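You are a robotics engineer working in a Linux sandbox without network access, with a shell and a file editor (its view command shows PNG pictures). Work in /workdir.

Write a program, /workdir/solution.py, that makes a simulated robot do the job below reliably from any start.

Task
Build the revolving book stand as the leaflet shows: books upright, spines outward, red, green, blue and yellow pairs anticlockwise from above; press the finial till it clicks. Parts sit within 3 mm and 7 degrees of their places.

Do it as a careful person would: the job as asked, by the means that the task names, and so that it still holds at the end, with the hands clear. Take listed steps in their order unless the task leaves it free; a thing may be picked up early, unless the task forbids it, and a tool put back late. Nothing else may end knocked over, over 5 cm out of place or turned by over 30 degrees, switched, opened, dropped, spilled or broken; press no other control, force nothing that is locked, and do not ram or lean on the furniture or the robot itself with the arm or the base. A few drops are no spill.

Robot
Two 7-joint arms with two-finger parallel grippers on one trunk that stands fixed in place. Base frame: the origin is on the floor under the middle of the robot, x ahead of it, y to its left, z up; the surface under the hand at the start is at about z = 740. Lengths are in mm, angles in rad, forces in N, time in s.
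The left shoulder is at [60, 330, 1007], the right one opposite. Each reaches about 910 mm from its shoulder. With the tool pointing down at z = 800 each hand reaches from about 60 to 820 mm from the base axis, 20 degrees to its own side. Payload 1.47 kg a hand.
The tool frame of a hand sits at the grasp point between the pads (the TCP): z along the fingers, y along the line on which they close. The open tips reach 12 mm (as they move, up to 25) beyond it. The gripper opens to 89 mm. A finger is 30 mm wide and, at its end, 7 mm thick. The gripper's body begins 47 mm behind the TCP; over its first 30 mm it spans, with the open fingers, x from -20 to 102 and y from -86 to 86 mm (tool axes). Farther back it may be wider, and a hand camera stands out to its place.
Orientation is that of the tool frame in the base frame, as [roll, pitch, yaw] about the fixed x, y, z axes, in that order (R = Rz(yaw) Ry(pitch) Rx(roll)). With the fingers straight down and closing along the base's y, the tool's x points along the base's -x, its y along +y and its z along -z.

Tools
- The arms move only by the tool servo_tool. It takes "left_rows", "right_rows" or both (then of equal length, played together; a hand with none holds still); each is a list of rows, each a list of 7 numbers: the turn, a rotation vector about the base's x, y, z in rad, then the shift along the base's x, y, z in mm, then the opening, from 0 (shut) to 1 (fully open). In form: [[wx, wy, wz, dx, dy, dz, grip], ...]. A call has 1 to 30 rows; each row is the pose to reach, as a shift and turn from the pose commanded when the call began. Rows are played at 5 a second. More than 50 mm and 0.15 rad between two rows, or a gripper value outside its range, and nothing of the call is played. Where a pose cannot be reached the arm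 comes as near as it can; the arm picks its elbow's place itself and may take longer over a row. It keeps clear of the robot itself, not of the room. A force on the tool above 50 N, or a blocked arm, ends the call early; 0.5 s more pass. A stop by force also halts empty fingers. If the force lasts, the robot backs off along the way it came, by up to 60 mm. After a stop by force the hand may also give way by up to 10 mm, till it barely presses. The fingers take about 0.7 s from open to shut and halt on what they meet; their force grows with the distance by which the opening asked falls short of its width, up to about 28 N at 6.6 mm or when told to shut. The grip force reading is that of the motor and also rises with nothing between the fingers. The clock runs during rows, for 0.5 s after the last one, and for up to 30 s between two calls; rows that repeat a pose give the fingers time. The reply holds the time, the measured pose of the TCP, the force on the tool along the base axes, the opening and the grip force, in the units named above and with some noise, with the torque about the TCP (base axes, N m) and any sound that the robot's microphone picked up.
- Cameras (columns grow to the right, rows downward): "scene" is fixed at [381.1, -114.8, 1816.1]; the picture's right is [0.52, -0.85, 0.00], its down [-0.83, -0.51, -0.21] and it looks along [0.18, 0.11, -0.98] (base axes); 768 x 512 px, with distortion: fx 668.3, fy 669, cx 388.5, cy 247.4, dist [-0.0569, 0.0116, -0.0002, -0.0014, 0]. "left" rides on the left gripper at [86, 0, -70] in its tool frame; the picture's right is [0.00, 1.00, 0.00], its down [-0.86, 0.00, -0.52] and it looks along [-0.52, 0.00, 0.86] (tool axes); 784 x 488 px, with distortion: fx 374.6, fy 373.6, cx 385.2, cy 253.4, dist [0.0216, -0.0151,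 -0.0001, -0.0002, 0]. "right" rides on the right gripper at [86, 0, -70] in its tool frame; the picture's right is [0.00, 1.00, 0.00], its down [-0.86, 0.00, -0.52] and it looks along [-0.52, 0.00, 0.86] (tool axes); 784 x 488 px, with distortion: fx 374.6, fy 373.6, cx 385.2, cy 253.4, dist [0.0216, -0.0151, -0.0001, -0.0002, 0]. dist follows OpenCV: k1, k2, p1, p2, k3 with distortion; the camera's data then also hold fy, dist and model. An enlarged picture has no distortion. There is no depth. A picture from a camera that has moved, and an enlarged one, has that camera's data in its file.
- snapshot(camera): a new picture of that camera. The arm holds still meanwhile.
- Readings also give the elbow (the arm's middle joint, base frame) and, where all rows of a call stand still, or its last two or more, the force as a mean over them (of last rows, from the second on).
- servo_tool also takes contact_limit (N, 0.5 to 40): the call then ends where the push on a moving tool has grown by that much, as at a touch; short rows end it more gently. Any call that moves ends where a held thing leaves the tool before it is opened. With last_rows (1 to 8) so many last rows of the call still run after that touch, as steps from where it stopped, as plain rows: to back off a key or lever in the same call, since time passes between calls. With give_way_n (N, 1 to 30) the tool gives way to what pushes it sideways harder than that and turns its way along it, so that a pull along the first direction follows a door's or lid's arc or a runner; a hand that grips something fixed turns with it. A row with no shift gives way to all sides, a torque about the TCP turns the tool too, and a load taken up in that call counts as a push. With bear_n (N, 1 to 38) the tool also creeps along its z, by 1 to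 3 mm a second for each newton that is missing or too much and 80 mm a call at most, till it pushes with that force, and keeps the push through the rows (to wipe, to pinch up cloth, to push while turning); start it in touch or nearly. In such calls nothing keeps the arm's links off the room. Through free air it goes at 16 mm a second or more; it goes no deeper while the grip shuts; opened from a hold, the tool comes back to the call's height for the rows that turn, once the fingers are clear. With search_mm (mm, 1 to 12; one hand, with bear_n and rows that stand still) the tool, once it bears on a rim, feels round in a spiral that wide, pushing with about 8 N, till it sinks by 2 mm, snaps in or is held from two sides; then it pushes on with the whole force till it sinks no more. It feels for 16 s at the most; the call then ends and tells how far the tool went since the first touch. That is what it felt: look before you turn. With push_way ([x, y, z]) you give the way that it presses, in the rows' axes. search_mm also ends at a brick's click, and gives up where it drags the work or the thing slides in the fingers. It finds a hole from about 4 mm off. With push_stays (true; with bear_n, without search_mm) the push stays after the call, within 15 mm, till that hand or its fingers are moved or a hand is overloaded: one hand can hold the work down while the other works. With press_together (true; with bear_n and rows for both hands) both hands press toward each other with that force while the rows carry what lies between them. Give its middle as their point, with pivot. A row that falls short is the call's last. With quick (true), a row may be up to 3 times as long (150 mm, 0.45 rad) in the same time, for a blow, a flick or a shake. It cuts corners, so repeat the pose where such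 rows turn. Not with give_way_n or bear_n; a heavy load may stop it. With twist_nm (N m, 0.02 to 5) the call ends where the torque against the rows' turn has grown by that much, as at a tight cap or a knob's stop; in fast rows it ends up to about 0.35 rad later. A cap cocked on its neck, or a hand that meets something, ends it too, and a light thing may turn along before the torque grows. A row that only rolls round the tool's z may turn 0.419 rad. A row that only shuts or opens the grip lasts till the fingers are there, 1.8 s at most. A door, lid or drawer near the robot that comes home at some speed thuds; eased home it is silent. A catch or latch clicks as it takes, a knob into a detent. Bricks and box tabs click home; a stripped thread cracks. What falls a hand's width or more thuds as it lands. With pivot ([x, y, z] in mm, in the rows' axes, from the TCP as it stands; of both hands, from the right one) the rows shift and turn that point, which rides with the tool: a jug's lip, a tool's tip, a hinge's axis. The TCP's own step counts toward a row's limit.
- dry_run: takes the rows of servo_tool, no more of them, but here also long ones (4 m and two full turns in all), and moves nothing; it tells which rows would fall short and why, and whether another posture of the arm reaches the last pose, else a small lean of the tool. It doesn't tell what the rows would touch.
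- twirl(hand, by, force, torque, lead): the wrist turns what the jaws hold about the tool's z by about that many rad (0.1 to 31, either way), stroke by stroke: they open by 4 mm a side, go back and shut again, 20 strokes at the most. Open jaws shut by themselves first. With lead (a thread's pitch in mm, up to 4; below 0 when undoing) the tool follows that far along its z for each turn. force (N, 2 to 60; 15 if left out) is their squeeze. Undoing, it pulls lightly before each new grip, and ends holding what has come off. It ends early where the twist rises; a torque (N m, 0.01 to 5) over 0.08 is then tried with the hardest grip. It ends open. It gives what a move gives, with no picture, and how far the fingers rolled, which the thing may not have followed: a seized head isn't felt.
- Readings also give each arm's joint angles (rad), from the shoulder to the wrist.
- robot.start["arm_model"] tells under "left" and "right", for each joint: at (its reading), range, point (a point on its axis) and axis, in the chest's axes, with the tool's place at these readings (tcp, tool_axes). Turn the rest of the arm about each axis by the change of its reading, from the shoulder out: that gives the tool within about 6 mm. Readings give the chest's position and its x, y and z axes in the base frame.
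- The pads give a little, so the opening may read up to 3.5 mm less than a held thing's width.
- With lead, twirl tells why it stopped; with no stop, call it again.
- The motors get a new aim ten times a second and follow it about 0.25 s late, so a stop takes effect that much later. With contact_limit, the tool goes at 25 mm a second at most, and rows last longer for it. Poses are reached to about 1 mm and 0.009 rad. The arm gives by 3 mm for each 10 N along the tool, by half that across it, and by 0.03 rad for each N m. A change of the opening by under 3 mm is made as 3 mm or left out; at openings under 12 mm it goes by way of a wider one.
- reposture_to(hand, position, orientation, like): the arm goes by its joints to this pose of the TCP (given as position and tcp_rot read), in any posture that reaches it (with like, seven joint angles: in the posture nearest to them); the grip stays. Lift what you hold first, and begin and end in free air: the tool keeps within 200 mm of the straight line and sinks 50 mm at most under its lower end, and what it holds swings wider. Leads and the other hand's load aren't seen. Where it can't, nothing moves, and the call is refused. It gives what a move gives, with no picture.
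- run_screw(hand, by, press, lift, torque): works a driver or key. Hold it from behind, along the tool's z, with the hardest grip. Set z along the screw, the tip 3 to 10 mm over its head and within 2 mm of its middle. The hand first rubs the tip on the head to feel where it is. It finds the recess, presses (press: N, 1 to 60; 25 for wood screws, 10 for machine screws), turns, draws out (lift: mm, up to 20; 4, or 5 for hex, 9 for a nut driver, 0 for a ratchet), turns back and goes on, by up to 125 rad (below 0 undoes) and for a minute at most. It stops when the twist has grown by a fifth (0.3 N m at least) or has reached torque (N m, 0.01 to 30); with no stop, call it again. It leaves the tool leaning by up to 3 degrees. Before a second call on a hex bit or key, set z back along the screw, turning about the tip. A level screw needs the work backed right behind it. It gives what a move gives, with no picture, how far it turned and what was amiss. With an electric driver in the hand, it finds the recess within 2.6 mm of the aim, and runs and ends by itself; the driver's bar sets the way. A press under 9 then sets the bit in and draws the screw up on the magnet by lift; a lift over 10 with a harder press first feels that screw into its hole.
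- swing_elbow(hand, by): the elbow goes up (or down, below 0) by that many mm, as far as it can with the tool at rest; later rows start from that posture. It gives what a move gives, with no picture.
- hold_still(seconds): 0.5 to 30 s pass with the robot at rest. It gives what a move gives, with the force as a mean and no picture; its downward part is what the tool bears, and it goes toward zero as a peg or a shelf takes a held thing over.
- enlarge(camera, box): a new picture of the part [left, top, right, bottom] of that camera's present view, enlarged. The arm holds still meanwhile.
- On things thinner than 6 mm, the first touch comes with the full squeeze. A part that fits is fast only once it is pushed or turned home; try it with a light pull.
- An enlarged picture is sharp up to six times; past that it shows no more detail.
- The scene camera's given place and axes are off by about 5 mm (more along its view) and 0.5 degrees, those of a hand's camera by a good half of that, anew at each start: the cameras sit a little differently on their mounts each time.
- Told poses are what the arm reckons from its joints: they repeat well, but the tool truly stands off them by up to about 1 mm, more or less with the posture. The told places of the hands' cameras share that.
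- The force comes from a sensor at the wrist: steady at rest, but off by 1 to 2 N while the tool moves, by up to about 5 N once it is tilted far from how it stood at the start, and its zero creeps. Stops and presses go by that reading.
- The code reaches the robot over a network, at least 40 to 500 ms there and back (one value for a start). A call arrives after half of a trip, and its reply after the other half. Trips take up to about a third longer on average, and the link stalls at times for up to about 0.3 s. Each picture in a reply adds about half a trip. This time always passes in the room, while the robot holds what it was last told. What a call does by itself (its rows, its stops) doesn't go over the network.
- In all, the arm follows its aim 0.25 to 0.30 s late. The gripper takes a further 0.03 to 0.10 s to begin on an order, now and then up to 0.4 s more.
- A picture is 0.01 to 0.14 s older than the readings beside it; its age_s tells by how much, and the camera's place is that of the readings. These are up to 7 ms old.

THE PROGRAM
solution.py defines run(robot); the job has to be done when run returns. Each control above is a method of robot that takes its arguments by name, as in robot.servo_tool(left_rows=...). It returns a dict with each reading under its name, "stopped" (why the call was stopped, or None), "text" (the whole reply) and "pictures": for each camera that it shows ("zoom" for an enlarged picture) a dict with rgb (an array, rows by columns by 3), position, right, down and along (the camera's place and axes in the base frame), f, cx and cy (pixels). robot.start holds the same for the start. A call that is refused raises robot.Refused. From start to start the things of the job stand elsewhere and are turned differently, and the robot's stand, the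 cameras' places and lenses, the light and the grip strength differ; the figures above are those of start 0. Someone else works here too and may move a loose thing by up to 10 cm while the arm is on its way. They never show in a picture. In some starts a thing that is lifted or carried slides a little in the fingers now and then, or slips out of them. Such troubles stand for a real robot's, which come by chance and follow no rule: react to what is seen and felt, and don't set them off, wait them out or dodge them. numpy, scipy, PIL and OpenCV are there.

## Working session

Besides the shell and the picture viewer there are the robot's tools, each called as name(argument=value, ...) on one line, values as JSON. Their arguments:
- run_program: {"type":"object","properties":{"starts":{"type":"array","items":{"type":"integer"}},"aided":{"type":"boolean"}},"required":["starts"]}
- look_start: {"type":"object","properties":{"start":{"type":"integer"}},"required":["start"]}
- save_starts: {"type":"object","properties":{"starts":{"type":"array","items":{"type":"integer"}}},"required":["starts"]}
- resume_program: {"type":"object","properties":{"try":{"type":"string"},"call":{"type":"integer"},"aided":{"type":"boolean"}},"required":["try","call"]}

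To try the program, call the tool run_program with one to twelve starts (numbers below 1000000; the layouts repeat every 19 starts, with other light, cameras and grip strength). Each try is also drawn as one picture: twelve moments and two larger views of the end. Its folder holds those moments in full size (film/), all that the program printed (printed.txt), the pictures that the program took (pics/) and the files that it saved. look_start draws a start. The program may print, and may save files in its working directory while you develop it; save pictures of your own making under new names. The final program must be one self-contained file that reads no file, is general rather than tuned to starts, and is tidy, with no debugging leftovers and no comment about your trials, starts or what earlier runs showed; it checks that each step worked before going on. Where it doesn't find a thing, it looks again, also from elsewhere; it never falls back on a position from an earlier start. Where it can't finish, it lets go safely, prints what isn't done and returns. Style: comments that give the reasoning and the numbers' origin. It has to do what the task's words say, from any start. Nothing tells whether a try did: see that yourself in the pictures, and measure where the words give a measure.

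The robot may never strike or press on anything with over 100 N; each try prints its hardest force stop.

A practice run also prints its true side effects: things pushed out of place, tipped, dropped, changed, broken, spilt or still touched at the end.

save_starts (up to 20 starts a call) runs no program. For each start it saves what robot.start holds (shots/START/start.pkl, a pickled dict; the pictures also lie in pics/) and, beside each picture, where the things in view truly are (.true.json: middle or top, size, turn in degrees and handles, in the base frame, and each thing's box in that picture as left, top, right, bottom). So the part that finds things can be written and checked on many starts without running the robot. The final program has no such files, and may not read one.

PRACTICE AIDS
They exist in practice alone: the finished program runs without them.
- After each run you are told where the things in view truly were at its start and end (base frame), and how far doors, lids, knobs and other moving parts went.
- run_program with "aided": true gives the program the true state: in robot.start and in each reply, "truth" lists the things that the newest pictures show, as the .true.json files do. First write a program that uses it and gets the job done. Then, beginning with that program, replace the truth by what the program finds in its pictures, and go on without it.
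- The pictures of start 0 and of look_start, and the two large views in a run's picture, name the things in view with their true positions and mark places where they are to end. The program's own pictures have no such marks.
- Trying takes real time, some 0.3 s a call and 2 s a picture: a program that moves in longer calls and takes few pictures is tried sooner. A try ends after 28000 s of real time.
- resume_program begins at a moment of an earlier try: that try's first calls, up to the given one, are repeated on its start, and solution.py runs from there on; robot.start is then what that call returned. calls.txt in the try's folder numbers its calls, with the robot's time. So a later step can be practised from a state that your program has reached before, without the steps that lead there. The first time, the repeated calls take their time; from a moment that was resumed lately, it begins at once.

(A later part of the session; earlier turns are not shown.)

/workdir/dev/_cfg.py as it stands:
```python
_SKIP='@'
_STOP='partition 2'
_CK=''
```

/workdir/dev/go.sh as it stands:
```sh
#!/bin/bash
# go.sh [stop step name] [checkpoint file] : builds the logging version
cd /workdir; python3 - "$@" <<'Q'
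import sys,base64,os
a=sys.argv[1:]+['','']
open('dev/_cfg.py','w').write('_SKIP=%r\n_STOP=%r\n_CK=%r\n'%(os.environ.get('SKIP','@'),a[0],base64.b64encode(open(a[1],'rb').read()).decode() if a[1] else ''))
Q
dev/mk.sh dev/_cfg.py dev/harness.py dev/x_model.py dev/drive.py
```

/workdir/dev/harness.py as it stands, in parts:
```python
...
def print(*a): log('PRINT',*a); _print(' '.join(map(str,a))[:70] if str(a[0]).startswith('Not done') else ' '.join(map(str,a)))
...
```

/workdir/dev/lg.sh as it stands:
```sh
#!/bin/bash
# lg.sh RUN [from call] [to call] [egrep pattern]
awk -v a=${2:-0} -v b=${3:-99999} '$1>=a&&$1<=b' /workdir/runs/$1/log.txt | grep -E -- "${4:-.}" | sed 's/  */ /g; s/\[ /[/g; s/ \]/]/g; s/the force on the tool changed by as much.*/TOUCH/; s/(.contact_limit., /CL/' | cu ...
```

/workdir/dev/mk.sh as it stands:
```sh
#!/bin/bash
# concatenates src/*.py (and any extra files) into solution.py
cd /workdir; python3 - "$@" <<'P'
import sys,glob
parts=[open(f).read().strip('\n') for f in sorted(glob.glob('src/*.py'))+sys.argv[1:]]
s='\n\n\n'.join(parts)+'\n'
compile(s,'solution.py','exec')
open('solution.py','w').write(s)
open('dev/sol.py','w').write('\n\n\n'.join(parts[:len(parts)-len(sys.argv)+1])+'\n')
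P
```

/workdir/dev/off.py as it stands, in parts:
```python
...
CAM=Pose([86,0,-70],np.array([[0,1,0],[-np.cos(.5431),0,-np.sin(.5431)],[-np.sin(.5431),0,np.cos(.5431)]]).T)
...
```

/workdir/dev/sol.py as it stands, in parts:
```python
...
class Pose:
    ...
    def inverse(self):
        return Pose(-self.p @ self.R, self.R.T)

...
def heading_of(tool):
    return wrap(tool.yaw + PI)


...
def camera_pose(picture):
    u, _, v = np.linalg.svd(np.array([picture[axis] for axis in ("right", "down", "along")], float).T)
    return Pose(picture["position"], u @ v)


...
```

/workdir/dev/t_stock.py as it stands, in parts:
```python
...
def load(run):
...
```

View /workdir/dev/a.png

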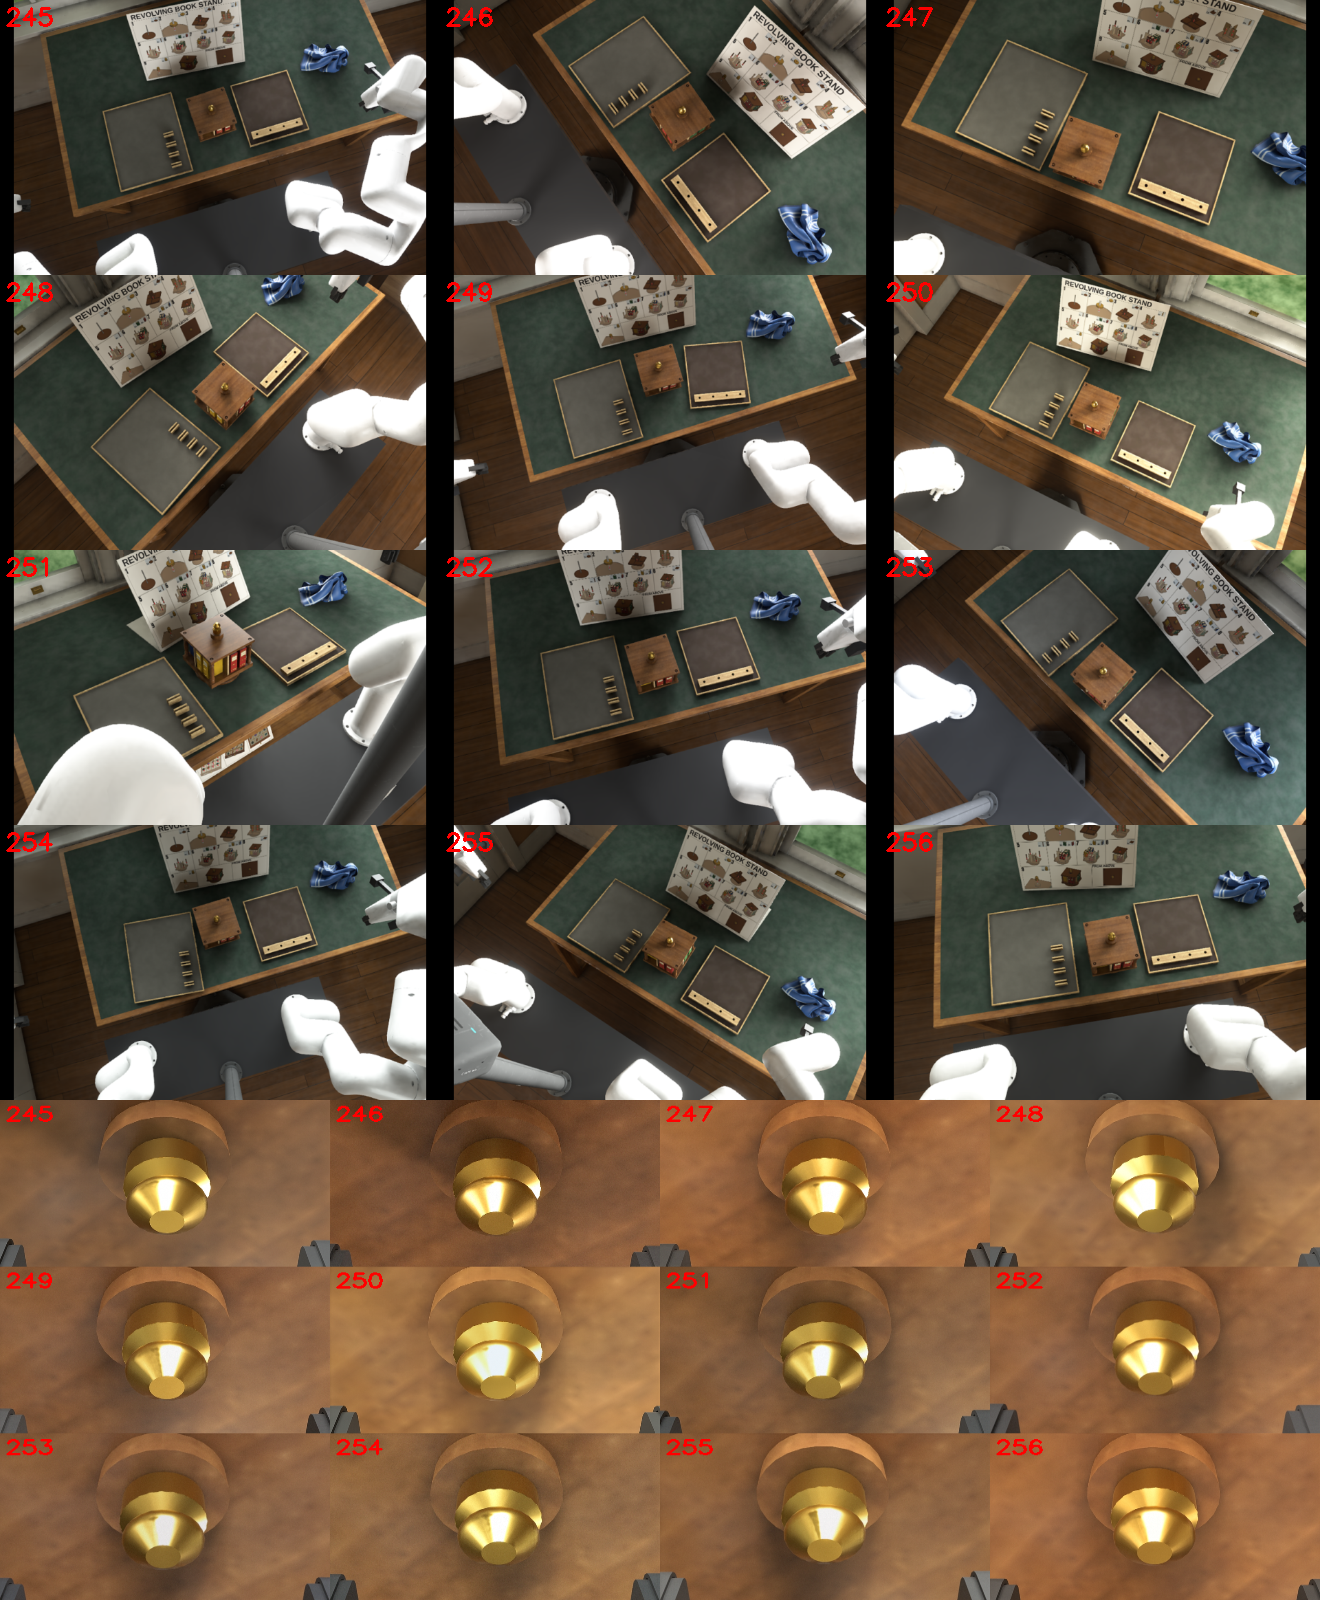

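resume_program(try="072_start250", call=0)

```text
refused: call: 1 to 1158 in that try
```

```bash
cd /workdir && dev/mk.sh && cat > dev/track.py <<'P'
"""track.py RUN a b : calls with the tool's place where a picture tells it"""
from off import *
import json,re
d='/workdir/runs/'+sys.argv[1]; a,b=map(int,sys.argv[2:4])
pics={}
for f in glob.glob(d+'/pics/*.json'): pics.setdefault(int(f.split('/')[-1].split('_')[0]),[]).append(f)
for l in open(d+'/calls.txt'):
    w=l.split()
    if w[0].isdigit() and a<=int(w[0])<=b:
        s=' '.join(w)
        for f in pics.get(int(w[0]),[]):
            j=json.load(open(f)); t=camera_pose(j)@CAM.inverse(); s+=' %s %s h %.2f tilt %.2f'%(f.split('/')[-1][:-5],t.p.round(),heading_of(t),np.arccos(-t.R[2,2].clip(-1,1)))
        print(s)
P
python3 dev/track.py 072_start250 44 100
```

```text
44 105.1 s snapshot
45 108.4 s servo_tool
46 109.6 s swing_elbow 046_left [618. 205. 945.] h -2.42 tilt 0.00
47 109.8 s snapshot
48 124.7 s servo_tool
49 124.9 s enlarge 049_left [616. 206. 945.] h -0.92 tilt 0.00
50 126.5 s servo_tool
51 127.7 s servo_tool 051_left [526. 225. 970.] h -0.22 tilt 0.00
52 127.9 s enlarge
53 129.3 s servo_tool
54 132.4 s servo_tool
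55 133.8 s servo_tool 055_left [626. 205. 945.] h 0.58 tilt 0.00
56 133.9 s snapshot
57 135.2 s servo_tool
58 136.3 s servo_tool 058_left [627. 210. 945.] h 2.08 tilt 0.00
59 137.6 s servo_tool
60 139.3 s servo_tool
61 140.5 s servo_tool 061_zoom [472. -56. 977.] h 1.57 tilt 0.00
62 145.3 s servo_tool
63 148.7 s servo_tool
64 150.1 s servo_tool 064_zoom [518. -56. 940.] h 1.57 tilt 0.00
65 151.2 s servo_tool
66 152.7 s servo_tool
67 153.9 s servo_tool
68 155.2 s servo_tool
69 155.4 s snapshot 069_left [517. -56. 869.] h 1.57 tilt 0.00
70 158.8 s servo_tool
71 159.0 s snapshot
72 162.4 s servo_tool
73 162.6 s snapshot
74 165.9 s servo_tool
75 167.2 s swing_elbow
76 167.4 s snapshot
77 189.0 s servo_tool
78 189.2 s enlarge
79 190.8 s servo_tool
80 191.9 s servo_tool
81 192.1 s enlarge
82 193.5 s servo_tool
83 196.7 s servo_tool
84 198.0 s servo_tool 084_left [529. -18. 959.] h 1.29 tilt 0.00
85 198.2 s snapshot
86 199.5 s servo_tool
87 200.6 s servo_tool 087_left [557. -67. 959.] h -0.24 tilt 0.01
88 201.9 s servo_tool
89 203.5 s servo_tool 089_left [509. -97. 960.] h -1.78 tilt 0.01
90 204.8 s servo_tool
91 209.6 s servo_tool
92 210.8 s servo_tool
93 212.9 s servo_tool 093_left [477. -51. 959.] h 2.98 tilt 0.01
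94 214.8 s servo_tool
95 216.7 s servo_tool
96 218.8 s servo_tool 096_zoom [517. -10. 975.] h 3.14 tilt 0.01
97 220.4 s servo_tool
98 221.7 s servo_tool
99 221.9 s enlarge 099_zoom [516. -55. 940.] h 3.14 tilt 0.00
100 226.1 s servo_tool
```

```bash
cd /workdir && dev/go.sh "partition 2"
```

```text
(no output)
```

run_program(starts=[250], aided=true)

```text
start 250: the program ran to its end; ended at 439 s after 245 calls; force stops 0; side effects: none; picture: runs/073_start250/film.png
truly, at the start (base frame, mm): weighted foot middle [517.0, -57.0, 818.0], turned -95.0 degrees; bearing ring middle [605.0, 69.0, 752.0], turned 31.0 degrees; lower deck middle [621.0, 208.0, 795.0], turned -90.0 degrees; top deck middle [452.0, 243.0, 759.0], turned -90.0 degrees; partition middle [405.0, 95.0, 792.0], turned -90.0 degrees; turned post middle [430.0, -241.0, 799.0], turned -90.0 degrees; miniature book middle [574.0, -300.0, 783.0], turned 53.0 degrees; miniature book middle [484.0, -350.0, 783.0], turned -105.0 degrees; partition middle [447.0, 95.0, 792.0], turned -90.0 degrees; turned post middle [430.0, -297.0, 799.0], turned -90.0 degrees; miniature book middle [513.0, -238.0, 783.0], turned -94.0 degrees; miniature book middle [605.0, -412.0, 783.0], turned -86.0 degrees; partition middle [489.0, 95.0, 792.0], turned -90.0 degrees; turned post middle [430.0, -353.0, 799.0], turned -90.0 degrees; miniature book middle [398.0, -480.0, 775.0], turned -14.0 degrees; miniature book middle [605.0, -238.0, 783.0], turned -92.0 degrees
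truly, at the end (base frame, mm): weighted foot middle [520.0, -71.0, 818.0], turned -97.0 degrees; lower deck middle [520.0, -71.0, 813.0], turned 0.0 degrees; top deck middle [452.0, 243.0, 759.0], turned -90.0 degrees; partition middle [564.0, -84.0, 816.0], turned 0.0 degrees; turned post middle [430.0, -241.0, 799.0], turned -90.0 degrees; miniature book middle [574.0, -300.0, 783.0], turned 53.0 degrees; miniature book middle [484.0, -350.0, 783.0], turned -105.0 degrees; partition middle [447.0, 95.0, 792.0], turned -90.0 degrees; turned post middle [430.0, -297.0, 799.0], turned -90.0 degrees; miniature book middle [513.0, -238.0, 783.0], turned -94.0 degrees; miniature book middle [605.0, -412.0, 783.0], turned -86.0 degrees; partition middle [489.0, 95.0, 792.0], turned -90.0 degrees; turned post middle [430.0, -353.0, 799.0], turned -90.0 degrees; miniature book middle [398.0, -480.0, 775.0], turned -14.0 degrees; miniature book middle [605.0, -238.0, 783.0], turned -92.0 degrees; partition middle [531.0, 95.0, 792.0], turned -90.0 degrees
the lower deck, attempt 1: the lower deck slipped out of the fingers
```

```bash
cd /workdir && dev/mk.sh; W=170 dev/lg.sh 073_start250 76 102 ' \. |PRINT|REFUSED|PICK|STEP|LOWER|SETTLE' | cut -c1-170; sed -n '82,104p' runs/072_start250/calls.txt | tr '\n' ';'; ls runs/072_start250/pics | grep "^0[6-9].*png" | tr '\n' ' '; python3 - <<'P'
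import cv2,numpy as np
d='runs/072_start250/pics/'
ims=[cv2.resize(cv2.imread(d+f),(560,349)) for f in ('064_zoom.png','069_left.png','084_left.png','087_left.png')]
cv2.imwrite('dev/a.png',np.vstack([np.hstack(ims[:2]),np.hstack(ims[2:])]))
P
```

```text
76 158 PICK bearing ring [605.11 69.61 748.] yaw 0.00 lean [-0. -0.] up [0. 0. 1.] bottom 748.00 grasp [605.11 69.61 773.46] yaw -135.00 lean [0. 0.] w 36.00 room 3.27 co
77 162 . l ser 4 [0. 0. 125.5] -> [605.4, 69.1, 945.7] F [0.1, 0.2, 0.0] o 45.70 j357 [-0.28 0.14 2.19 1.21] 
78 164 . l ser 9 [-0.3 0.2 -0.] -> [605.3, 69.4, 945.0] F [0.1, 0.3, -0.2] o 45.70 j357 [-0.11 0.05 1.2 1.2] 
79 169 . l ser 20 [-0. 0. -97.9] CL5) -> [605.2, 69.6, 847.6] F [-0.2, 0.1, 0.1] o 45.70 j357 [-0.1 0.07 1.19 0.97] 
80 173 . l ser 12 [-0. 0. -58.8] CL5) -> [605.3, 69.2, 789.7] F [-0.1, 0.0, -0.1] o 45.70 j357 [-0.09 0.07 1.18 0.84] 
81 174 . l ser 4 [-0. 0. -15.7] CL5) -> [605.9, 69.0, 775.3] F [-0.7, 0.4, 2.5] o 45.70 j357 [-0.09 0.08 1.18 0.81] 
82 175 . l ser 1 [0. 0. 0.] -> [606.3, 68.5, 776.4] F [0.7, -0.1, 2.6] o 35.60 j357 [-0.09 0.08 1.18 0.81] 
84 177 . l ser 2 [0. -0. 4.] -> [604.6, 69.3, 777.1] F [0.1, 0.0, -1.0] o 35.60 j357 [-0.09 0.07 1.18 0.82] 
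85 178 . l ser 2 [0. -0. 7.9] -> [605.5, 69.7, 786.0] F [-0.1, 0.3, -1.0] o 35.60 j357 [-0.09 0.07 1.18 0.83] 
86 179 . l ser 3 [0. -0. 16.] -> [605.5, 69.9, 801.5] F [-0.1, 0.0, -1.2] o 35.60 j357 [-0.1 0.07 1.18 0.87] 
87 181 . l ser 5 [0. 0. 148.2] -> [605.3, 69.5, 950.2] F [-0.1, 0.2, -1.0] o 35.60 j357 [-0.11 0.05 1.2 1.21] 
88 183 . l ser 5 [-85. -139.5 -0.2] -> [519.7, -69.9, 950.0] F [-0.4, 0.1, -0.9] o 35.60 j357 [-0.04 0.02 1.49 1.22] 
90 184 . l ser 2 [0.4 0.1 -0.1] -> [520.6, -70.1, 949.8] F [-0.3, 0.1, -1.0] o 35.60 j357 [-0.04 0.02 1.49 1.22] 
91 186 . l ser 2 [-0. -0. -7.] -> [521.1, -69.5, 942.8] F [0.1, 0.1, -1.0] o 35.60 j357 [-0.03 0.02 1.49 1.2] 
93 187 . l ser 2 [-0.2 -0. -15.5] -> [520.2, -69.4, 927.1] F [0.2, 0.3, -1.0] o 35.60 j357 [-0.03 0.02 1.49 1.16] 
93 187 SETTLE [-0.36 0.35 0.07] yaw -0.03 lean [0.23 0.11]
94 189 . l ser 7 [0. 0. -9.] CL5) -> [520.6, -70.1, 917.6] F [-0.2, 0.2, -0.7] o 35.60 j357 [-0.03 0.02 1.49 1.13] 
95 192 . l ser 12 [0. 0. -55.1] CL10) -> [520.7, -69.9, 862.7] F [-0.3, 0.1, -0.8] o 35.60 j357 [-0.03 0.02 1.48 1.] 
96 194 . l ser 6 [0. 0. -8.2] CL5) -> [520.5, -69.9, 854.7] F [0.1, 0.0, -0.9] o 35.60 j357 [-0.03 0.02 1.48 0.98] 
96 194 LOWER bearing ring None [520.34 -70.3 826.16] 830.00
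97 196 . l ser 1 [0. 0. 0.] -> [520.5, -69.9, 854.9] F [-0.1, 0.1, -0.2] o 46.10 j357 [-0.03 0.02 1.48 0.98] 
98 197 . l ser 4 [0. 0. 91.3] -> [520.4, -69.5, 946.2] F [-0.1, -0.1, -0.3] o 46.10 j357 [-0.03 0.02 1.49 1.2] 
100 199 . l ser 3 [-31.8 31.8 -0.3] -> [488.9, -38.4, 945.8] F [0.0, 0.0, -0.2] o 46.10 j357 [-0.03 0.02 1.48 1.13] 
101 199 STEP the lower deck
102 204 . l ser 20 [-128.9 53.3 0.2] -> [359.6, 15.3, 945.5] F [0.0, 0.2, -0.2] o 40.00 j357 [0.17 0.02 -1.21 1.02] 
82 193.5 s servo_tool;83 196.7 s servo_tool;84 198.0 s servo_tool;85 198.2 s snapshot;86 199.5 s servo_tool;87 200.6 s servo_tool;88 201.9 s servo_tool;89 203.5 s servo_tool;90 204.8 s servo_tool;91 209.6 s servo_tool;92 210.8 s servo_tool;93 212.9 s servo_tool;94 214.8 s servo_tool;95 216.7 s servo_tool;96 218.8 s servo_tool;97 220.4 s servo_tool;98 221.7 s servo_tool;99 221.9 s enlarge;100 226.1 s servo_tool;101 226.3 s enlarge;102 227.9 s servo_tool;103 229.6 s servo_tool;104 229.8 s enlarge;061_zoom.png 064_zoom.png 069_left.png 084_left.png 087_left.png 089_left.png 093_left.png 096_zoom.png 099_zoom.png 
```

View /workdir/dev/a.png

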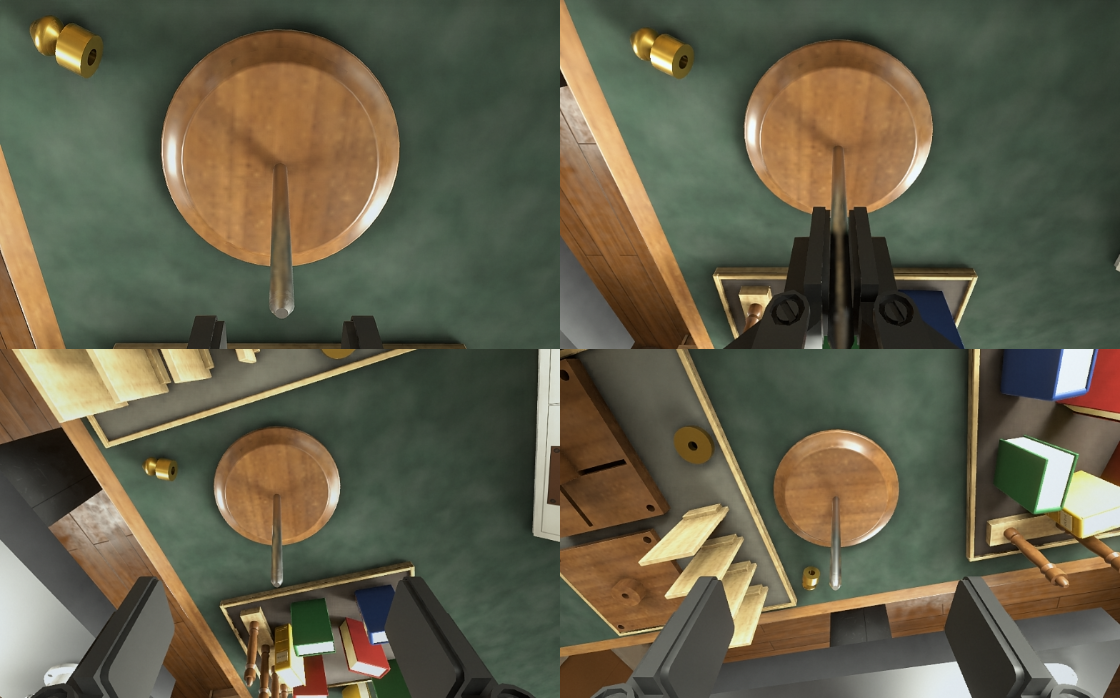

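```bash
cd /workdir && md5sum solution.py keep/solution_072.py && wc solution.py && python3 dev/lint.py; ls runs 2>/dev/null | tail -3; ls | head -30
```

```text
f7a92a63111274a4511bfcb0cb21b017  solution.py
f7a92a63111274a4511bfcb0cb21b017  keep/solution_072.py
  2606  16806 137534 solution.py
unused top []
unused methods []
unused attrs set()
undefined x top
undefined y top
undefined z top
undefined side top
undefined shape top
undefined cover top
undefined self top
[]
072_start255
072_start256
073_start250
dev
keep
pics
runs
shots
solution.py
src
start0
```

```bash
cd /workdir && d=$(find . -maxdepth 2 -name '072_start250' | head -1); echo $d; cat $d/printed.txt; sed -n 45,105p $d/calls.txt | cut -c1-170
```

```text
./runs/072_start250
the foot, attempt 1: the left arm was stopped: stopped in row 3 (left hand): the force on the tool passed its limit at 50 N (the readings are from after the stop); the commanded pose is now the measured one
partition 1, attempt 1: the left arm fell short of its aim
partition 1, attempt 2: the left arm fell short of its aim
red book 1, attempt 1: the red book slipped out of the fingers
red book 1, attempt 2: the red book slipped out of the fingers
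red book 1, attempt 3: the red book slipped out of the fingers
red book 2, attempt 1: the red book slipped out of the fingers
45 108.4 s servo_tool
46 109.6 s swing_elbow
47 109.8 s snapshot
48 124.7 s servo_tool
49 124.9 s enlarge
50 126.5 s servo_tool
51 127.7 s servo_tool
52 127.9 s enlarge
53 129.3 s servo_tool
54 132.4 s servo_tool
55 133.8 s servo_tool
56 133.9 s snapshot
57 135.2 s servo_tool
58 136.3 s servo_tool
59 137.6 s servo_tool
60 139.3 s servo_tool
61 140.5 s servo_tool
62 145.3 s servo_tool
63 148.7 s servo_tool
64 150.1 s servo_tool
65 151.2 s servo_tool
66 152.7 s servo_tool
67 153.9 s servo_tool
68 155.2 s servo_tool
69 155.4 s snapshot
70 158.8 s servo_tool
71 159.0 s snapshot
72 162.4 s servo_tool
73 162.6 s snapshot
74 165.9 s servo_tool
75 167.2 s swing_elbow
76 167.4 s snapshot
77 189.0 s servo_tool
78 189.2 s enlarge
79 190.8 s servo_tool
80 191.9 s servo_tool
81 192.1 s enlarge
82 193.5 s servo_tool
83 196.7 s servo_tool
84 198.0 s servo_tool
85 198.2 s snapshot
86 199.5 s servo_tool
87 200.6 s servo_tool
88 201.9 s servo_tool
89 203.5 s servo_tool
90 204.8 s servo_tool
91 209.6 s servo_tool
92 210.8 s servo_tool
93 212.9 s servo_tool
94 214.8 s servo_tool
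95 216.7 s servo_tool
96 218.8 s servo_tool
97 220.4 s servo_tool
98 221.7 s servo_tool
99 221.9 s enlarge
100 226.1 s servo_tool
101 226.3 s enlarge
102 227.9 s servo_tool
103 229.6 s servo_tool
104 229.8 s enlarge
105 230.2 s snapshot
```

```bash
cd /workdir && grep -n "def move_foot" -A48 src/40_job.py; grep -n "def set_down" -A50 src/30_bench.py
```

```text
190:    def move_foot(self, foot, place):
191-        """The heavy foot is lifted only 16 mm above what is in its way. The ring may ride on it."""
192-        hand, start = self.fetcher(self.left, foot), foot.pose.p
193-        self.take(hand, foot)
194-        points = self.obstacles(foot)
195-        level = self.highest(points[distances(points, np.linspace(foot.pose.p, place)) < 90]) + 16
196-        self.set_down(hand, upright(place, foot.pose.yaw), min(level, CROSSING))
197-        for ring in self.loose_ones(RING):
198-            if norm(ring.pose.p - start) < 30:
199-                ring.pose = ring.pose.shifted(place - start)
200-        if self.fit(foot, [hand.look(foot.cloud)], 3, 2, 0, 0, upright(place)).support < SEEN:
201-            raise self.lost(foot)
202-
203-    def see_foot(self, hand, yaw, aside):
204-        """Finds the spindle, with the load held so far aside as not to hide the foot."""
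205-        foot = self.wanted(FOOT)
206-        hand.travel(hand.beside(hand.holding_at(upright(at_height(self.spindle, CROSSING), yaw)), aside))
207-        fit = self.fit(foot, [hand.look(foot.cloud)], 2.5, 0, 0, 0, upright(self.spindle))
208-        if fit.support < SEEN:
209-            self.loose.remove(foot)
210-            raise Trouble("the foot is not where it was")
211-        foot.pose = fit.pose
212-
213-    def thread(self, hand, yaw, z):
214-        """Lowers the load over the spindle, whose tip is a lead-in of 2 mm, to the height z."""
215-        thing, offset = hand.thing, np.zeros(3)
216-        hand.travel(hand.holding_at(upright(at_height(self.spindle, SPINDLE_TOP + 18), yaw)))
217-        for count in range(12):
218-            if count % 3 == 0:
219-                self.see_load(hand)
220-                if thing.shape is FINIAL:
221-                    self.see_deck(hand)
222-            hand.settle(upright(at_height(self.spindle + offset, SPINDLE_TOP + 2.5), yaw))
223-            before = thing.pose.p
224-            if self.put(hand, z, 5):
225-                return
226-            offset = next_offset(count + 1, offset, thing.pose.p - before, 1.0)
227-            hand.go(hand.aim.shifted(UP * (SPINDLE_TOP + 8 - thing.pose.p[2])), speed=60)
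228-        raise Trouble(f"the {thing} does not go down the spindle")
229-
230-    def fit_ring(self):
231-        self.site_foot()
232-        hand, height = self.left, TABLE + FOOT_HEIGHT
233-        if not self.arrived(RING, upright(at_height(self.spindle, height)), within=6):
234-            ring = self.wanted(RING)
235-            self.take(hand, ring)
236-            self.see_foot(hand, ring.pose.yaw, 0)
237-            # The spindle nears the palm 68 mm down; from there the ring slides the rest by itself.
238-            self.thread(hand, ring.pose.yaw, SPINDLE_TOP - 66)
570:    def set_down(self, hand, goal, level=CROSSING):
571-        """Carries the load over a level, and lets go once it rests. A heavy load that slides in the
572-        fingers feels like a touch, so an early touch counts only if it comes again at the same height."""
573-        thing, height = hand.thing, np.inf
574-        hand.travel(hand.lifted(hand.holding_at(goal), level), level=level)
575-        if not hand.feel(hand.holding_at(goal.shifted(UP * 24)), 25, 6):
576-            hand.settle(goal.shifted(UP * 22))
577-        while goal.p[2] + 3 < thing.pose.p[2] < height - 2:
578-            height = thing.pose.p[2]
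579-            hand.lower(goal.p[2], 3)
580-        hand.release()
581-        hand.go(hand.aim.shifted(UP * 30), speed=60)
582-        hand.rise()
583-
584-    def spots(self, foot=None):
585-        """Places on the table, and how much bare felt there is round each, or would be without the foot."""
586-        places, bare = self.table.spots(self.spindle, 0 if not foot else 110 if self.deck else 75)
587-        stand = [foot, *self.built] if foot else []
588-        return places, np.minimum(bare, distances(places, self.obstacles(self.working.thing, *stand)))
589-
590-    def awkwardness(self, places, foot):
591-        """By how many mm sites for the stand are too near to something tall, or too far for the arms to
592-        reach all round it."""
593-        points = self.obstacles(foot, *self.built)
594-        return (np.maximum(135 - distances(places, points[points[:, 2] > DECK_SEAT + 8]), 0)
595-                + np.maximum(distances(places, SHOULDER["left"][None]) - 610, 0)
596-                + np.maximum(distances(places, SHOULDER["right"][None]) - 540, 0))
597-
598-    def set_aside(self, hand):
599-        """Puts the load on a roomy spot, away from the stand to be, turned so that the arm that
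600-        builds it in can take it, or else stand it up."""
601-        thing, (places, bare) = hand.thing, self.spots()
602-        user = self.left if thing.shape in PARTS_OF["left"] else self.right
603-        points = np.vstack([self.obstacles(thing)] + [TOP_DECK.cloud + at_height(self.spindle, z)
604-                                                      for z in np.linspace(DECK_SEAT, TOP_SEAT, 3)])
605-        lack = (3 * np.maximum(thing.shape.size.max() / 2 + 20 - bare, 0)
606-                + np.maximum(200 - distances(places, self.spindle[None]), 0)
607-                + np.maximum(90 - distances(places, points[points[:, 2] > DECK_SEAT + 8]), 0)
608-                + np.maximum(abs(distances(places, SHOULDER[user.side][None]) - 470) - 160, 0)
609-                + np.maximum(distances(places, SHOULDER[hand.side][None]) - 680, 0)
610-                + 0.02 * distances(places, thing.middle[None]))
611-        # The hand and the next grasps are worked out once, for the thing at rest on the origin.
612-        resting = tool_pose(np.zeros(3), 0.0, hand.grasp.set_tilt)
613-        there = thing.at(resting @ hand.held)
614-        resting = resting.shifted(-at_height(there.middle, there.bottom))
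615-        there = thing.at(resting @ hand.held)
616-        there.simplify()
617-        grasps, rated = work_grasps(there) or sorted(any_grasps(there), key=lambda grasp: grasp.cost)[:50], []
618-        for _ in range(6):
619-            place, least = places[lack.argmin()], lack.min()
620-            lack[distances(places, place[None]) < 60] = 999
```

```bash
cd /workdir && cat src/20_hand.py
```

```text
# ---------------------------------------------------------------------------------------------
# One arm with its gripper and camera.
# ---------------------------------------------------------------------------------------------

# Fingertips and loads cross the table at this height, which clears the finished stand.
CROSSING = SPINDLE_TOP + 25


class Hand:
    """One arm, moved by whole poses in the base frame."""

    def __init__(self, robot, side):
        self.robot, self.side, self.sign = robot, side, 1 if side == "left" else -1
        self.mount = Pose()             # how the camera truly sits, in its told axes
        self.balance = np.ones(3)
        self.thing = self.held = None   # the load, and its pose in the tool frame
        self.grasp = self.trace = None  # how it was taken, and where its edges showed just then
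        self.asked_opening = FULL_OPENING
        self.clicked = self.stuck = False
        self.read(robot.start)
        self.aim = self.pose            # rows count from the commanded pose, so it is tracked here
        self.wide = View(robot.start["pictures"][side], self)
        self.from_camera = self.wide.told.inverse() @ self.pose

    def read(self, reply):
        def value(name):
            return reply[f"{self.side}_{name}"]
        self.reply = reply
        self.note(Pose(value("position"), Rotation.from_euler("xyz", value("tcp_rot")).as_matrix()))
        self.force, self.twist = np.array(value("ft_force"), float), value("moment")[2]
        self.opening = float(value("opening"))
        self.joints = np.array(value("joint angles"), float)
        self.clicked |= any(sound in str(reply.get("heard")) for sound in ("snap", "click"))

    def note(self, pose):
        self.pose = pose
        if self.thing:
            self.thing.pose = pose @ self.held

    def look(self, points=None):
        """A new view. The arm still settles by some 0.3 mm after a move, which the camera's place tells."""
        picture = self.picture(points)
        camera = camera_pose(picture)
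        self.from_camera = self.from_camera.toward(camera.inverse() @ self.pose, 0.1)
        self.note(camera @ self.from_camera)
        return View(picture, self)

    def picture(self, points):
        """Enlarged round the given points, if there are any."""
        if points is not None:
            pixels = self.wide.project((self.wide.tool @ self.pose.inverse())(points))
            size = np.array(self.wide.size, float)
            low, high = np.clip(pixels.min(0) - 25, 0, size), np.clip(pixels.max(0) + 25, 0, size)
            half = size / 2 * max(((high - low) / size).max(), 1 / 6)
            if half[0] < 0.45 * size[0]:
                middle = np.clip((low + high) / 2, half, size - half)
                box = np.r_[middle - half, middle + half].tolist()
                return self.robot.enlarge(camera=self.side, box=box)["pictures"]["zoom"]
        return self.robot.snapshot(camera=self.side)["pictures"][self.side]

    def bearing(self, point):
        d = point - SHOULDER[self.side]
        return np.arctan2(d[1], d[0])

    def beside(self, tool, by):
        """The pose shifted along its closing line, to the side nearer the shoulder."""
        return tool.shifted(tool.R[:, 1] * np.copysign(by, tool.R[:, 1] @ (SHOULDER[self.side] - tool.p)))

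    def spare_reach(self, tool):
        """By the arm's model the wrist lies 247 mm behind the TCP and 76 mm toward the shoulder,
        and at most 649 mm from it."""
        along, way = tool.R[:, 2], tool.p - 247 * tool.R[:, 2] - SHOULDER[self.side]
        return 649 - np.hypot(way @ along, norm(np.cross(way, along)) - 76)

    def within_reach(self, tool):
        for _ in range(3):
            tool = tool.shifted(turn_z(self.bearing(tool.p))[:, 0] * min(self.spare_reach(tool) - 6, 0))
        return tool

    def wrist(self, tool=None):
        """The last joint's angle, anticlockwise from above, now or foreseen for a pose. It is zero
        with the camera facing away from the forearm and ends at 3.05 rad either way."""
        now = self.joints[6] * self.sign
        if tool is None:
            return now
        return wrap(now + tool.yaw - self.aim.yaw - self.bearing(tool.p) + self.bearing(self.aim.p))

    def strain(self, tool):
        """How awkward a pose is. The wrist bends with ease only to point the tool away from the arm."""
        ahead, aside, _ = tool.R[:, 2] @ turn_z(self.bearing(tool.p))
        return abs(self.wrist(tool)) + 3 * abs(aside) + 6 * max(-ahead, 0)

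    def room(self, points, tool, opening):
        """The least margin of a pose, up to 15 mm: to these points, the table, and the arm's limits."""
        return min(15, clearance(points, tool, opening), lowest(tool, BODY_BOXES) - TRAY,
                   self.spare_reach(tool) - 4, 50 * (2.95 - abs(self.wrist(tool))))

    def rows(self, poses):
        """Poses as rows, whose turns run on smoothly past half a revolution."""
        rows, by = [], np.zeros(3)
        for pose in poses:
            short = turn_vector(pose.R @ self.aim.R.T)
            by = short if norm(short - by) < PI else short - 2 * PI * unit(short)
            rows.append(np.r_[by.round(3), (pose.p - self.aim.p).round(1), self.asked_opening / FULL_OPENING])
        return np.array(rows)

    def can_play(self, poses):
        return "fall short" not in self.robot.dry_run(**{f"{self.side}_rows": self.rows(poses).tolist()})["text"]

    def reaches(self, tool):
        """On the way to a tilted pose the wrist may pass straight and swing to its end, so the robot is asked."""
        if tool.R[2, 2] < -0.95:
            return True
        start = self.lifted(self.aim)
        return self.can_play([start, *self.leg(start, self.lifted(tool), 220)[::-3][::-1], tool])

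    def best_of(self, rated, margin):
        """The best of some rated poses, or one up to `margin` worse if only that is in reach."""
        rated = sorted(rated, key=lambda pair: -pair[0])[:20]
        return next((tool for worth, tool in rated if worth > rated[0][0] - margin and self.reaches(tool)), rated[0][1])

    def play(self, poses, **options):
        """Plays poses as rows; True if a touch or a force stopped them."""
        while poses:
            rows, poses, start = self.rows(poses[:20]), poses[20:], self.aim
            self.read(self.robot.servo_tool(**{f"{self.side}_rows": rows.tolist()}, **options))
            by, shift, stopped = rows[-1, :3], rows[-1, 3:6], self.reply["stopped"] or ""
            if self.thing and (self.opening < self.grasp.width / 2 or "left the tool" in stopped):
                thing, self.thing, self.aim = self.thing, None, self.pose
                raise Trouble(f"the {thing} slipped out of the fingers")
            if stopped and "contact_limit" not in options:
                self.aim = self.pose
            else:
                # After a touch the commanded pose lies on the line, as far along as the tool got.
                share = (self.pose.p - start.p) @ shift / (shift @ shift + 1e-9) if stopped else 1
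                self.aim = Pose(start.p + share * shift, turn(np.clip(share, 0, 1) * by) @ start.R)
            if stopped:
                return True
        return False

    def leg(self, start, stop, speed, via=()):
        """A way in steps of one row, turning in the sense that keeps the wrist off its end."""
        by = self.wrist(stop) - self.wrist(start) + self.bearing(stop.p) - self.bearing(start.p)
        lean = turn_vector(turn_z(-by) @ stop.R @ start.R.T)
        corners = np.vstack([start.p, *via, stop.p])
        run = np.r_[0, np.linalg.norm(np.diff(corners, axis=0), axis=1).cumsum()]
        count = int(max(run[-1] / (speed / 5), np.hypot(by, norm(lean)) / 0.14)) + 1
        return [self.within_reach(Pose([np.interp(share * run[-1], run, axis) for axis in corners.T],
                                       turn_z(share * by) @ turn(share * lean) @ start.R))
                for share in np.arange(1, count + 1) / count]

    def go(self, stop, via=(), speed=220.0, opening=None):
        """Moves through free air, by way of the points `via`. If the arm falls short it is off
        the planned way, so it feels its way over the rest."""
        if opening is not None:
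            self.asked_opening = opening
        poses, force = self.leg(self.aim, stop, speed, via), self.force
        for care in ({}, {"contact_limit": 8}):
            if self.play(poses + poses[-1:], **care):
                raise Trouble(f"the {self.side} arm was stopped: {self.reply['stopped']}")
            if norm(self.pose.p - self.aim.p) < 5 and self.pose.angle_to(self.aim) < 0.04:
                # Readings scatter round the commanded pose, so leaning on them keeps the reckoning true.
                self.aim = self.aim.toward(self.pose, 0.15)
                return
            self.aim = self.pose
            if norm(self.force) > norm(force) + 8:
                raise Trouble(f"the {self.side} arm met something")
            self.ease()
            poses = self.leg(self.aim, stop, speed / 2)
        raise self.fell_short()

    def fell_short(self):
        self.aim, self.stuck = self.pose, True
        return OutOfReach(f"the {self.side} arm fell short of its aim")

    def feel(self, tool, speed, limit):
        """Moves until the push has grown by `limit`; True if it did."""
        touched = self.play(self.leg(self.aim, tool, speed), contact_limit=limit)
        if not touched and norm(self.pose.p - self.aim.p) > 8:    # more than the arm gives under such a push
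            raise self.fell_short()
        return touched

    def set_opening(self, opening):
        self.asked_opening = min(opening, FULL_OPENING)
        self.play([self.aim])

    def lifted(self, tool, level=CROSSING):
        """The pose raised till fingers, camera and load are above a level."""
        low = lowest(tool, finger_boxes(18) + BODY_BOXES)
        if self.thing:
            low = min(low, self.thing.at(tool @ self.held).bottom)
        return tool.shifted(UP * max(level - low, 0))

    def rise(self, level=CROSSING):
        """An arm that has stuck with its elbow against the trunk comes up only if the hand turns meanwhile."""
        if self.lifted(self.aim, level).p[2] > self.aim.p[2] + 1:
            for by in (0, -0.8, 0.8, -1.6, 1.6) if self.stuck else ():
                end = self.lifted(Pose(self.aim.p, turn_z(by) @ self.aim.R), level)
                if abs(self.wrist() + by) < PI and self.can_play([end]):
                    self.feel(end, 25, 6)
                    break
            self.go(self.lifted(self.aim, level))

    def travel(self, tool, opening=None, level=CROSSING):
        """Up, across and down."""
        self.rise(level)
        upper, fore, bend = self.joints[[2, 4, 5]]
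        if self.stuck or abs(fore) > 2.4 or (not self.thing and (abs(upper) > PI / 2 or bend < 0)):
            self.untangle()
        self.ease()
        self.go(self.lifted(tool, level), opening=opening)
        self.ease()
        if tool.p[2] < self.aim.p[2] - 1:
            self.go(tool)

    def untangle(self):
        """An arm that has turned over, or whose wrist is bent backward, soon meets a joint's end.
        Near the shoulder every posture is in reach, and there is room to change it."""
        self.rise()
        near = tool_pose(SHOULDER[self.side] + 300 * turn_z(self.bearing(self.aim.p))[:, 0], heading_of(self.aim))
        near, self.stuck = self.lifted(near, CROSSING + 50), False
        self.play(self.leg(self.aim, near, 200))
        self.aim = self.pose
        self.raise_elbow()
        self.straighten(near)

    def ease(self):
        """The elbow creeps sideways, most of all in tilted work, till some joint meets its end.
        The roll of the upper arm and of the forearm, zero with the elbow upright, tell of that.
        Past a quarter turn, raising the elbow would only roll them on toward their ends."""
        upper, fore = abs(self.joints[[2, 4]])
        if (upper > 0.6 or fore > 0.3) and max(upper, fore) < PI / 2:
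            self.raise_elbow()

    def raise_elbow(self):
        with suppress(self.robot.Refused):
            self.read(self.robot.swing_elbow(hand=self.side, by=150))

    def straighten(self, tool):
        """Goes by the joints to a pose, with the elbow upright over the arm."""
        bearing = self.bearing(tool.p)
        like = np.array([-self.sign * bearing, -0.2, 0, 2, 0, 1.3, self.sign * wrap(heading_of(tool) - bearing)])
        try:
            self.read(self.robot.reposture_to(hand=self.side, position=tool.p.tolist(), like=like.tolist(),
                                              orientation=Rotation.from_matrix(tool.R).as_euler("xyz").tolist()))
            self.aim = self.pose if self.reply["stopped"] else tool
        except self.robot.Refused:
            # With a load the robot finds no such way. Rows roll the forearm only while the wrist is bent.
            self.follow(np.r_[like[:4], np.clip(self.joints[4], -2.8, 2.8), 0.7, 0])
            self.follow(like)
            self.go(tool)

    def follow(self, joints):
        """Plays as rows the way that the tool takes, by the arm's model, as the joints go to these angles."""
        model, poses = self.robot.start["arm_model"][self.side], []
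        for angles in np.linspace(self.joints, joints, int(abs(joints - self.joints).sum() / 0.08) + 2):
            pose = Pose(model["tcp"], np.transpose(model["tool_axes"]))
            for point, axis, by in reversed(list(zip(model["point"], model["axis"], angles - model["at"]))):
                pose = Pose(point, turn(by * np.array(axis))) @ Pose(point).inverse() @ pose
            poses.append(pose.shifted(self.reply["chest position"]))
        self.play(poses)
        self.aim = self.pose

    def hold(self, pose):
        """Notes that the load is now at this pose."""
        self.thing.pose, self.held = pose, self.pose.inverse() @ pose

    def slid(self, by):
        """Where the load would be after sliding by about so many mm. It sinks, and if it hangs to
        one side it swings down too; friction holds it as if at 19 mm from the pads' middle."""
        down = -self.pose.R[2] * (1, 0, 1)
        swing = np.cross(self.held(self.thing.shape.middle) - PADS, down) * (0, 1, 0) / 19 ** 2
        return nudged(self.pose, np.r_[down, swing] * by / (1 + 50 * norm(swing)), PADS) @ self.held

    def holding_at(self, goal):
        """The tool's pose that puts the load at `goal`."""
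        return goal @ self.held.inverse()

    def settle(self, goal, within=0.6):
        """Brings the load's underside to `goal`. The joints move in steps worth up to 1 mm, while
        the readings are good to 0.1 mm, so the aim is nudged till a step falls near enough."""
        self.go(self.holding_at(goal), speed=120)
        for _ in range(4):
            miss = at_height(goal.p - self.thing.pose.p, 0)
            if norm(miss) < within:
                break
            self.play([self.aim.shifted(0.5 * miss)])

    def lower(self, z, limit=4.0):
        """Lowers the load till it rests, which should be at the height `z`. Stops come 0.3 s late,
        so the first and last millimetres, where a touch is likely, go slowly."""
        for stop, speed, push in ((max(self.thing.pose.p[2] - 9, z + 4), 7, limit), (z + 4, 25, 2 * limit),
                                  (z - 4, 7, limit)):
            way = self.thing.pose.p[2] - stop
            if way > 1 and self.feel(self.aim.shifted(-UP * way), speed, push):
                break

    def draw_out(self, way, idle_force, idle_twist):
        """Lifts the load in short steps. Twisted by half a degree, a part binds in its rack and would
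        take the tray along, so the hand yields whenever it bears 2 N more than the part's weight."""
        start, thing = self.aim, self.thing
        for _ in range(14):
            pull, risen = self.force - idle_force, (self.aim.p - start.p) @ way
            if -pull[2] > WEIGHTS.get(thing.shape, 0.5) + 2:
                self.go(Pose(self.aim.p - min(risen, 5) * way + at_height(0.2 * pull, 0),
                             turn_z(0.004 * np.sign(self.twist - idle_twist)) @ self.aim.R))
            elif risen < 22:
                self.go(self.aim.shifted(way * (4 + risen)), speed=60)
            else:
                return
        self.feel(start, 15, WEIGHTS.get(thing.shape, 0.5) + 12)
        self.release()
        raise Trouble(f"the {thing} is stuck")

    def release(self, opening=None):
        self.thing = None
        self.set_opening(opening or self.grasp.opening)
```

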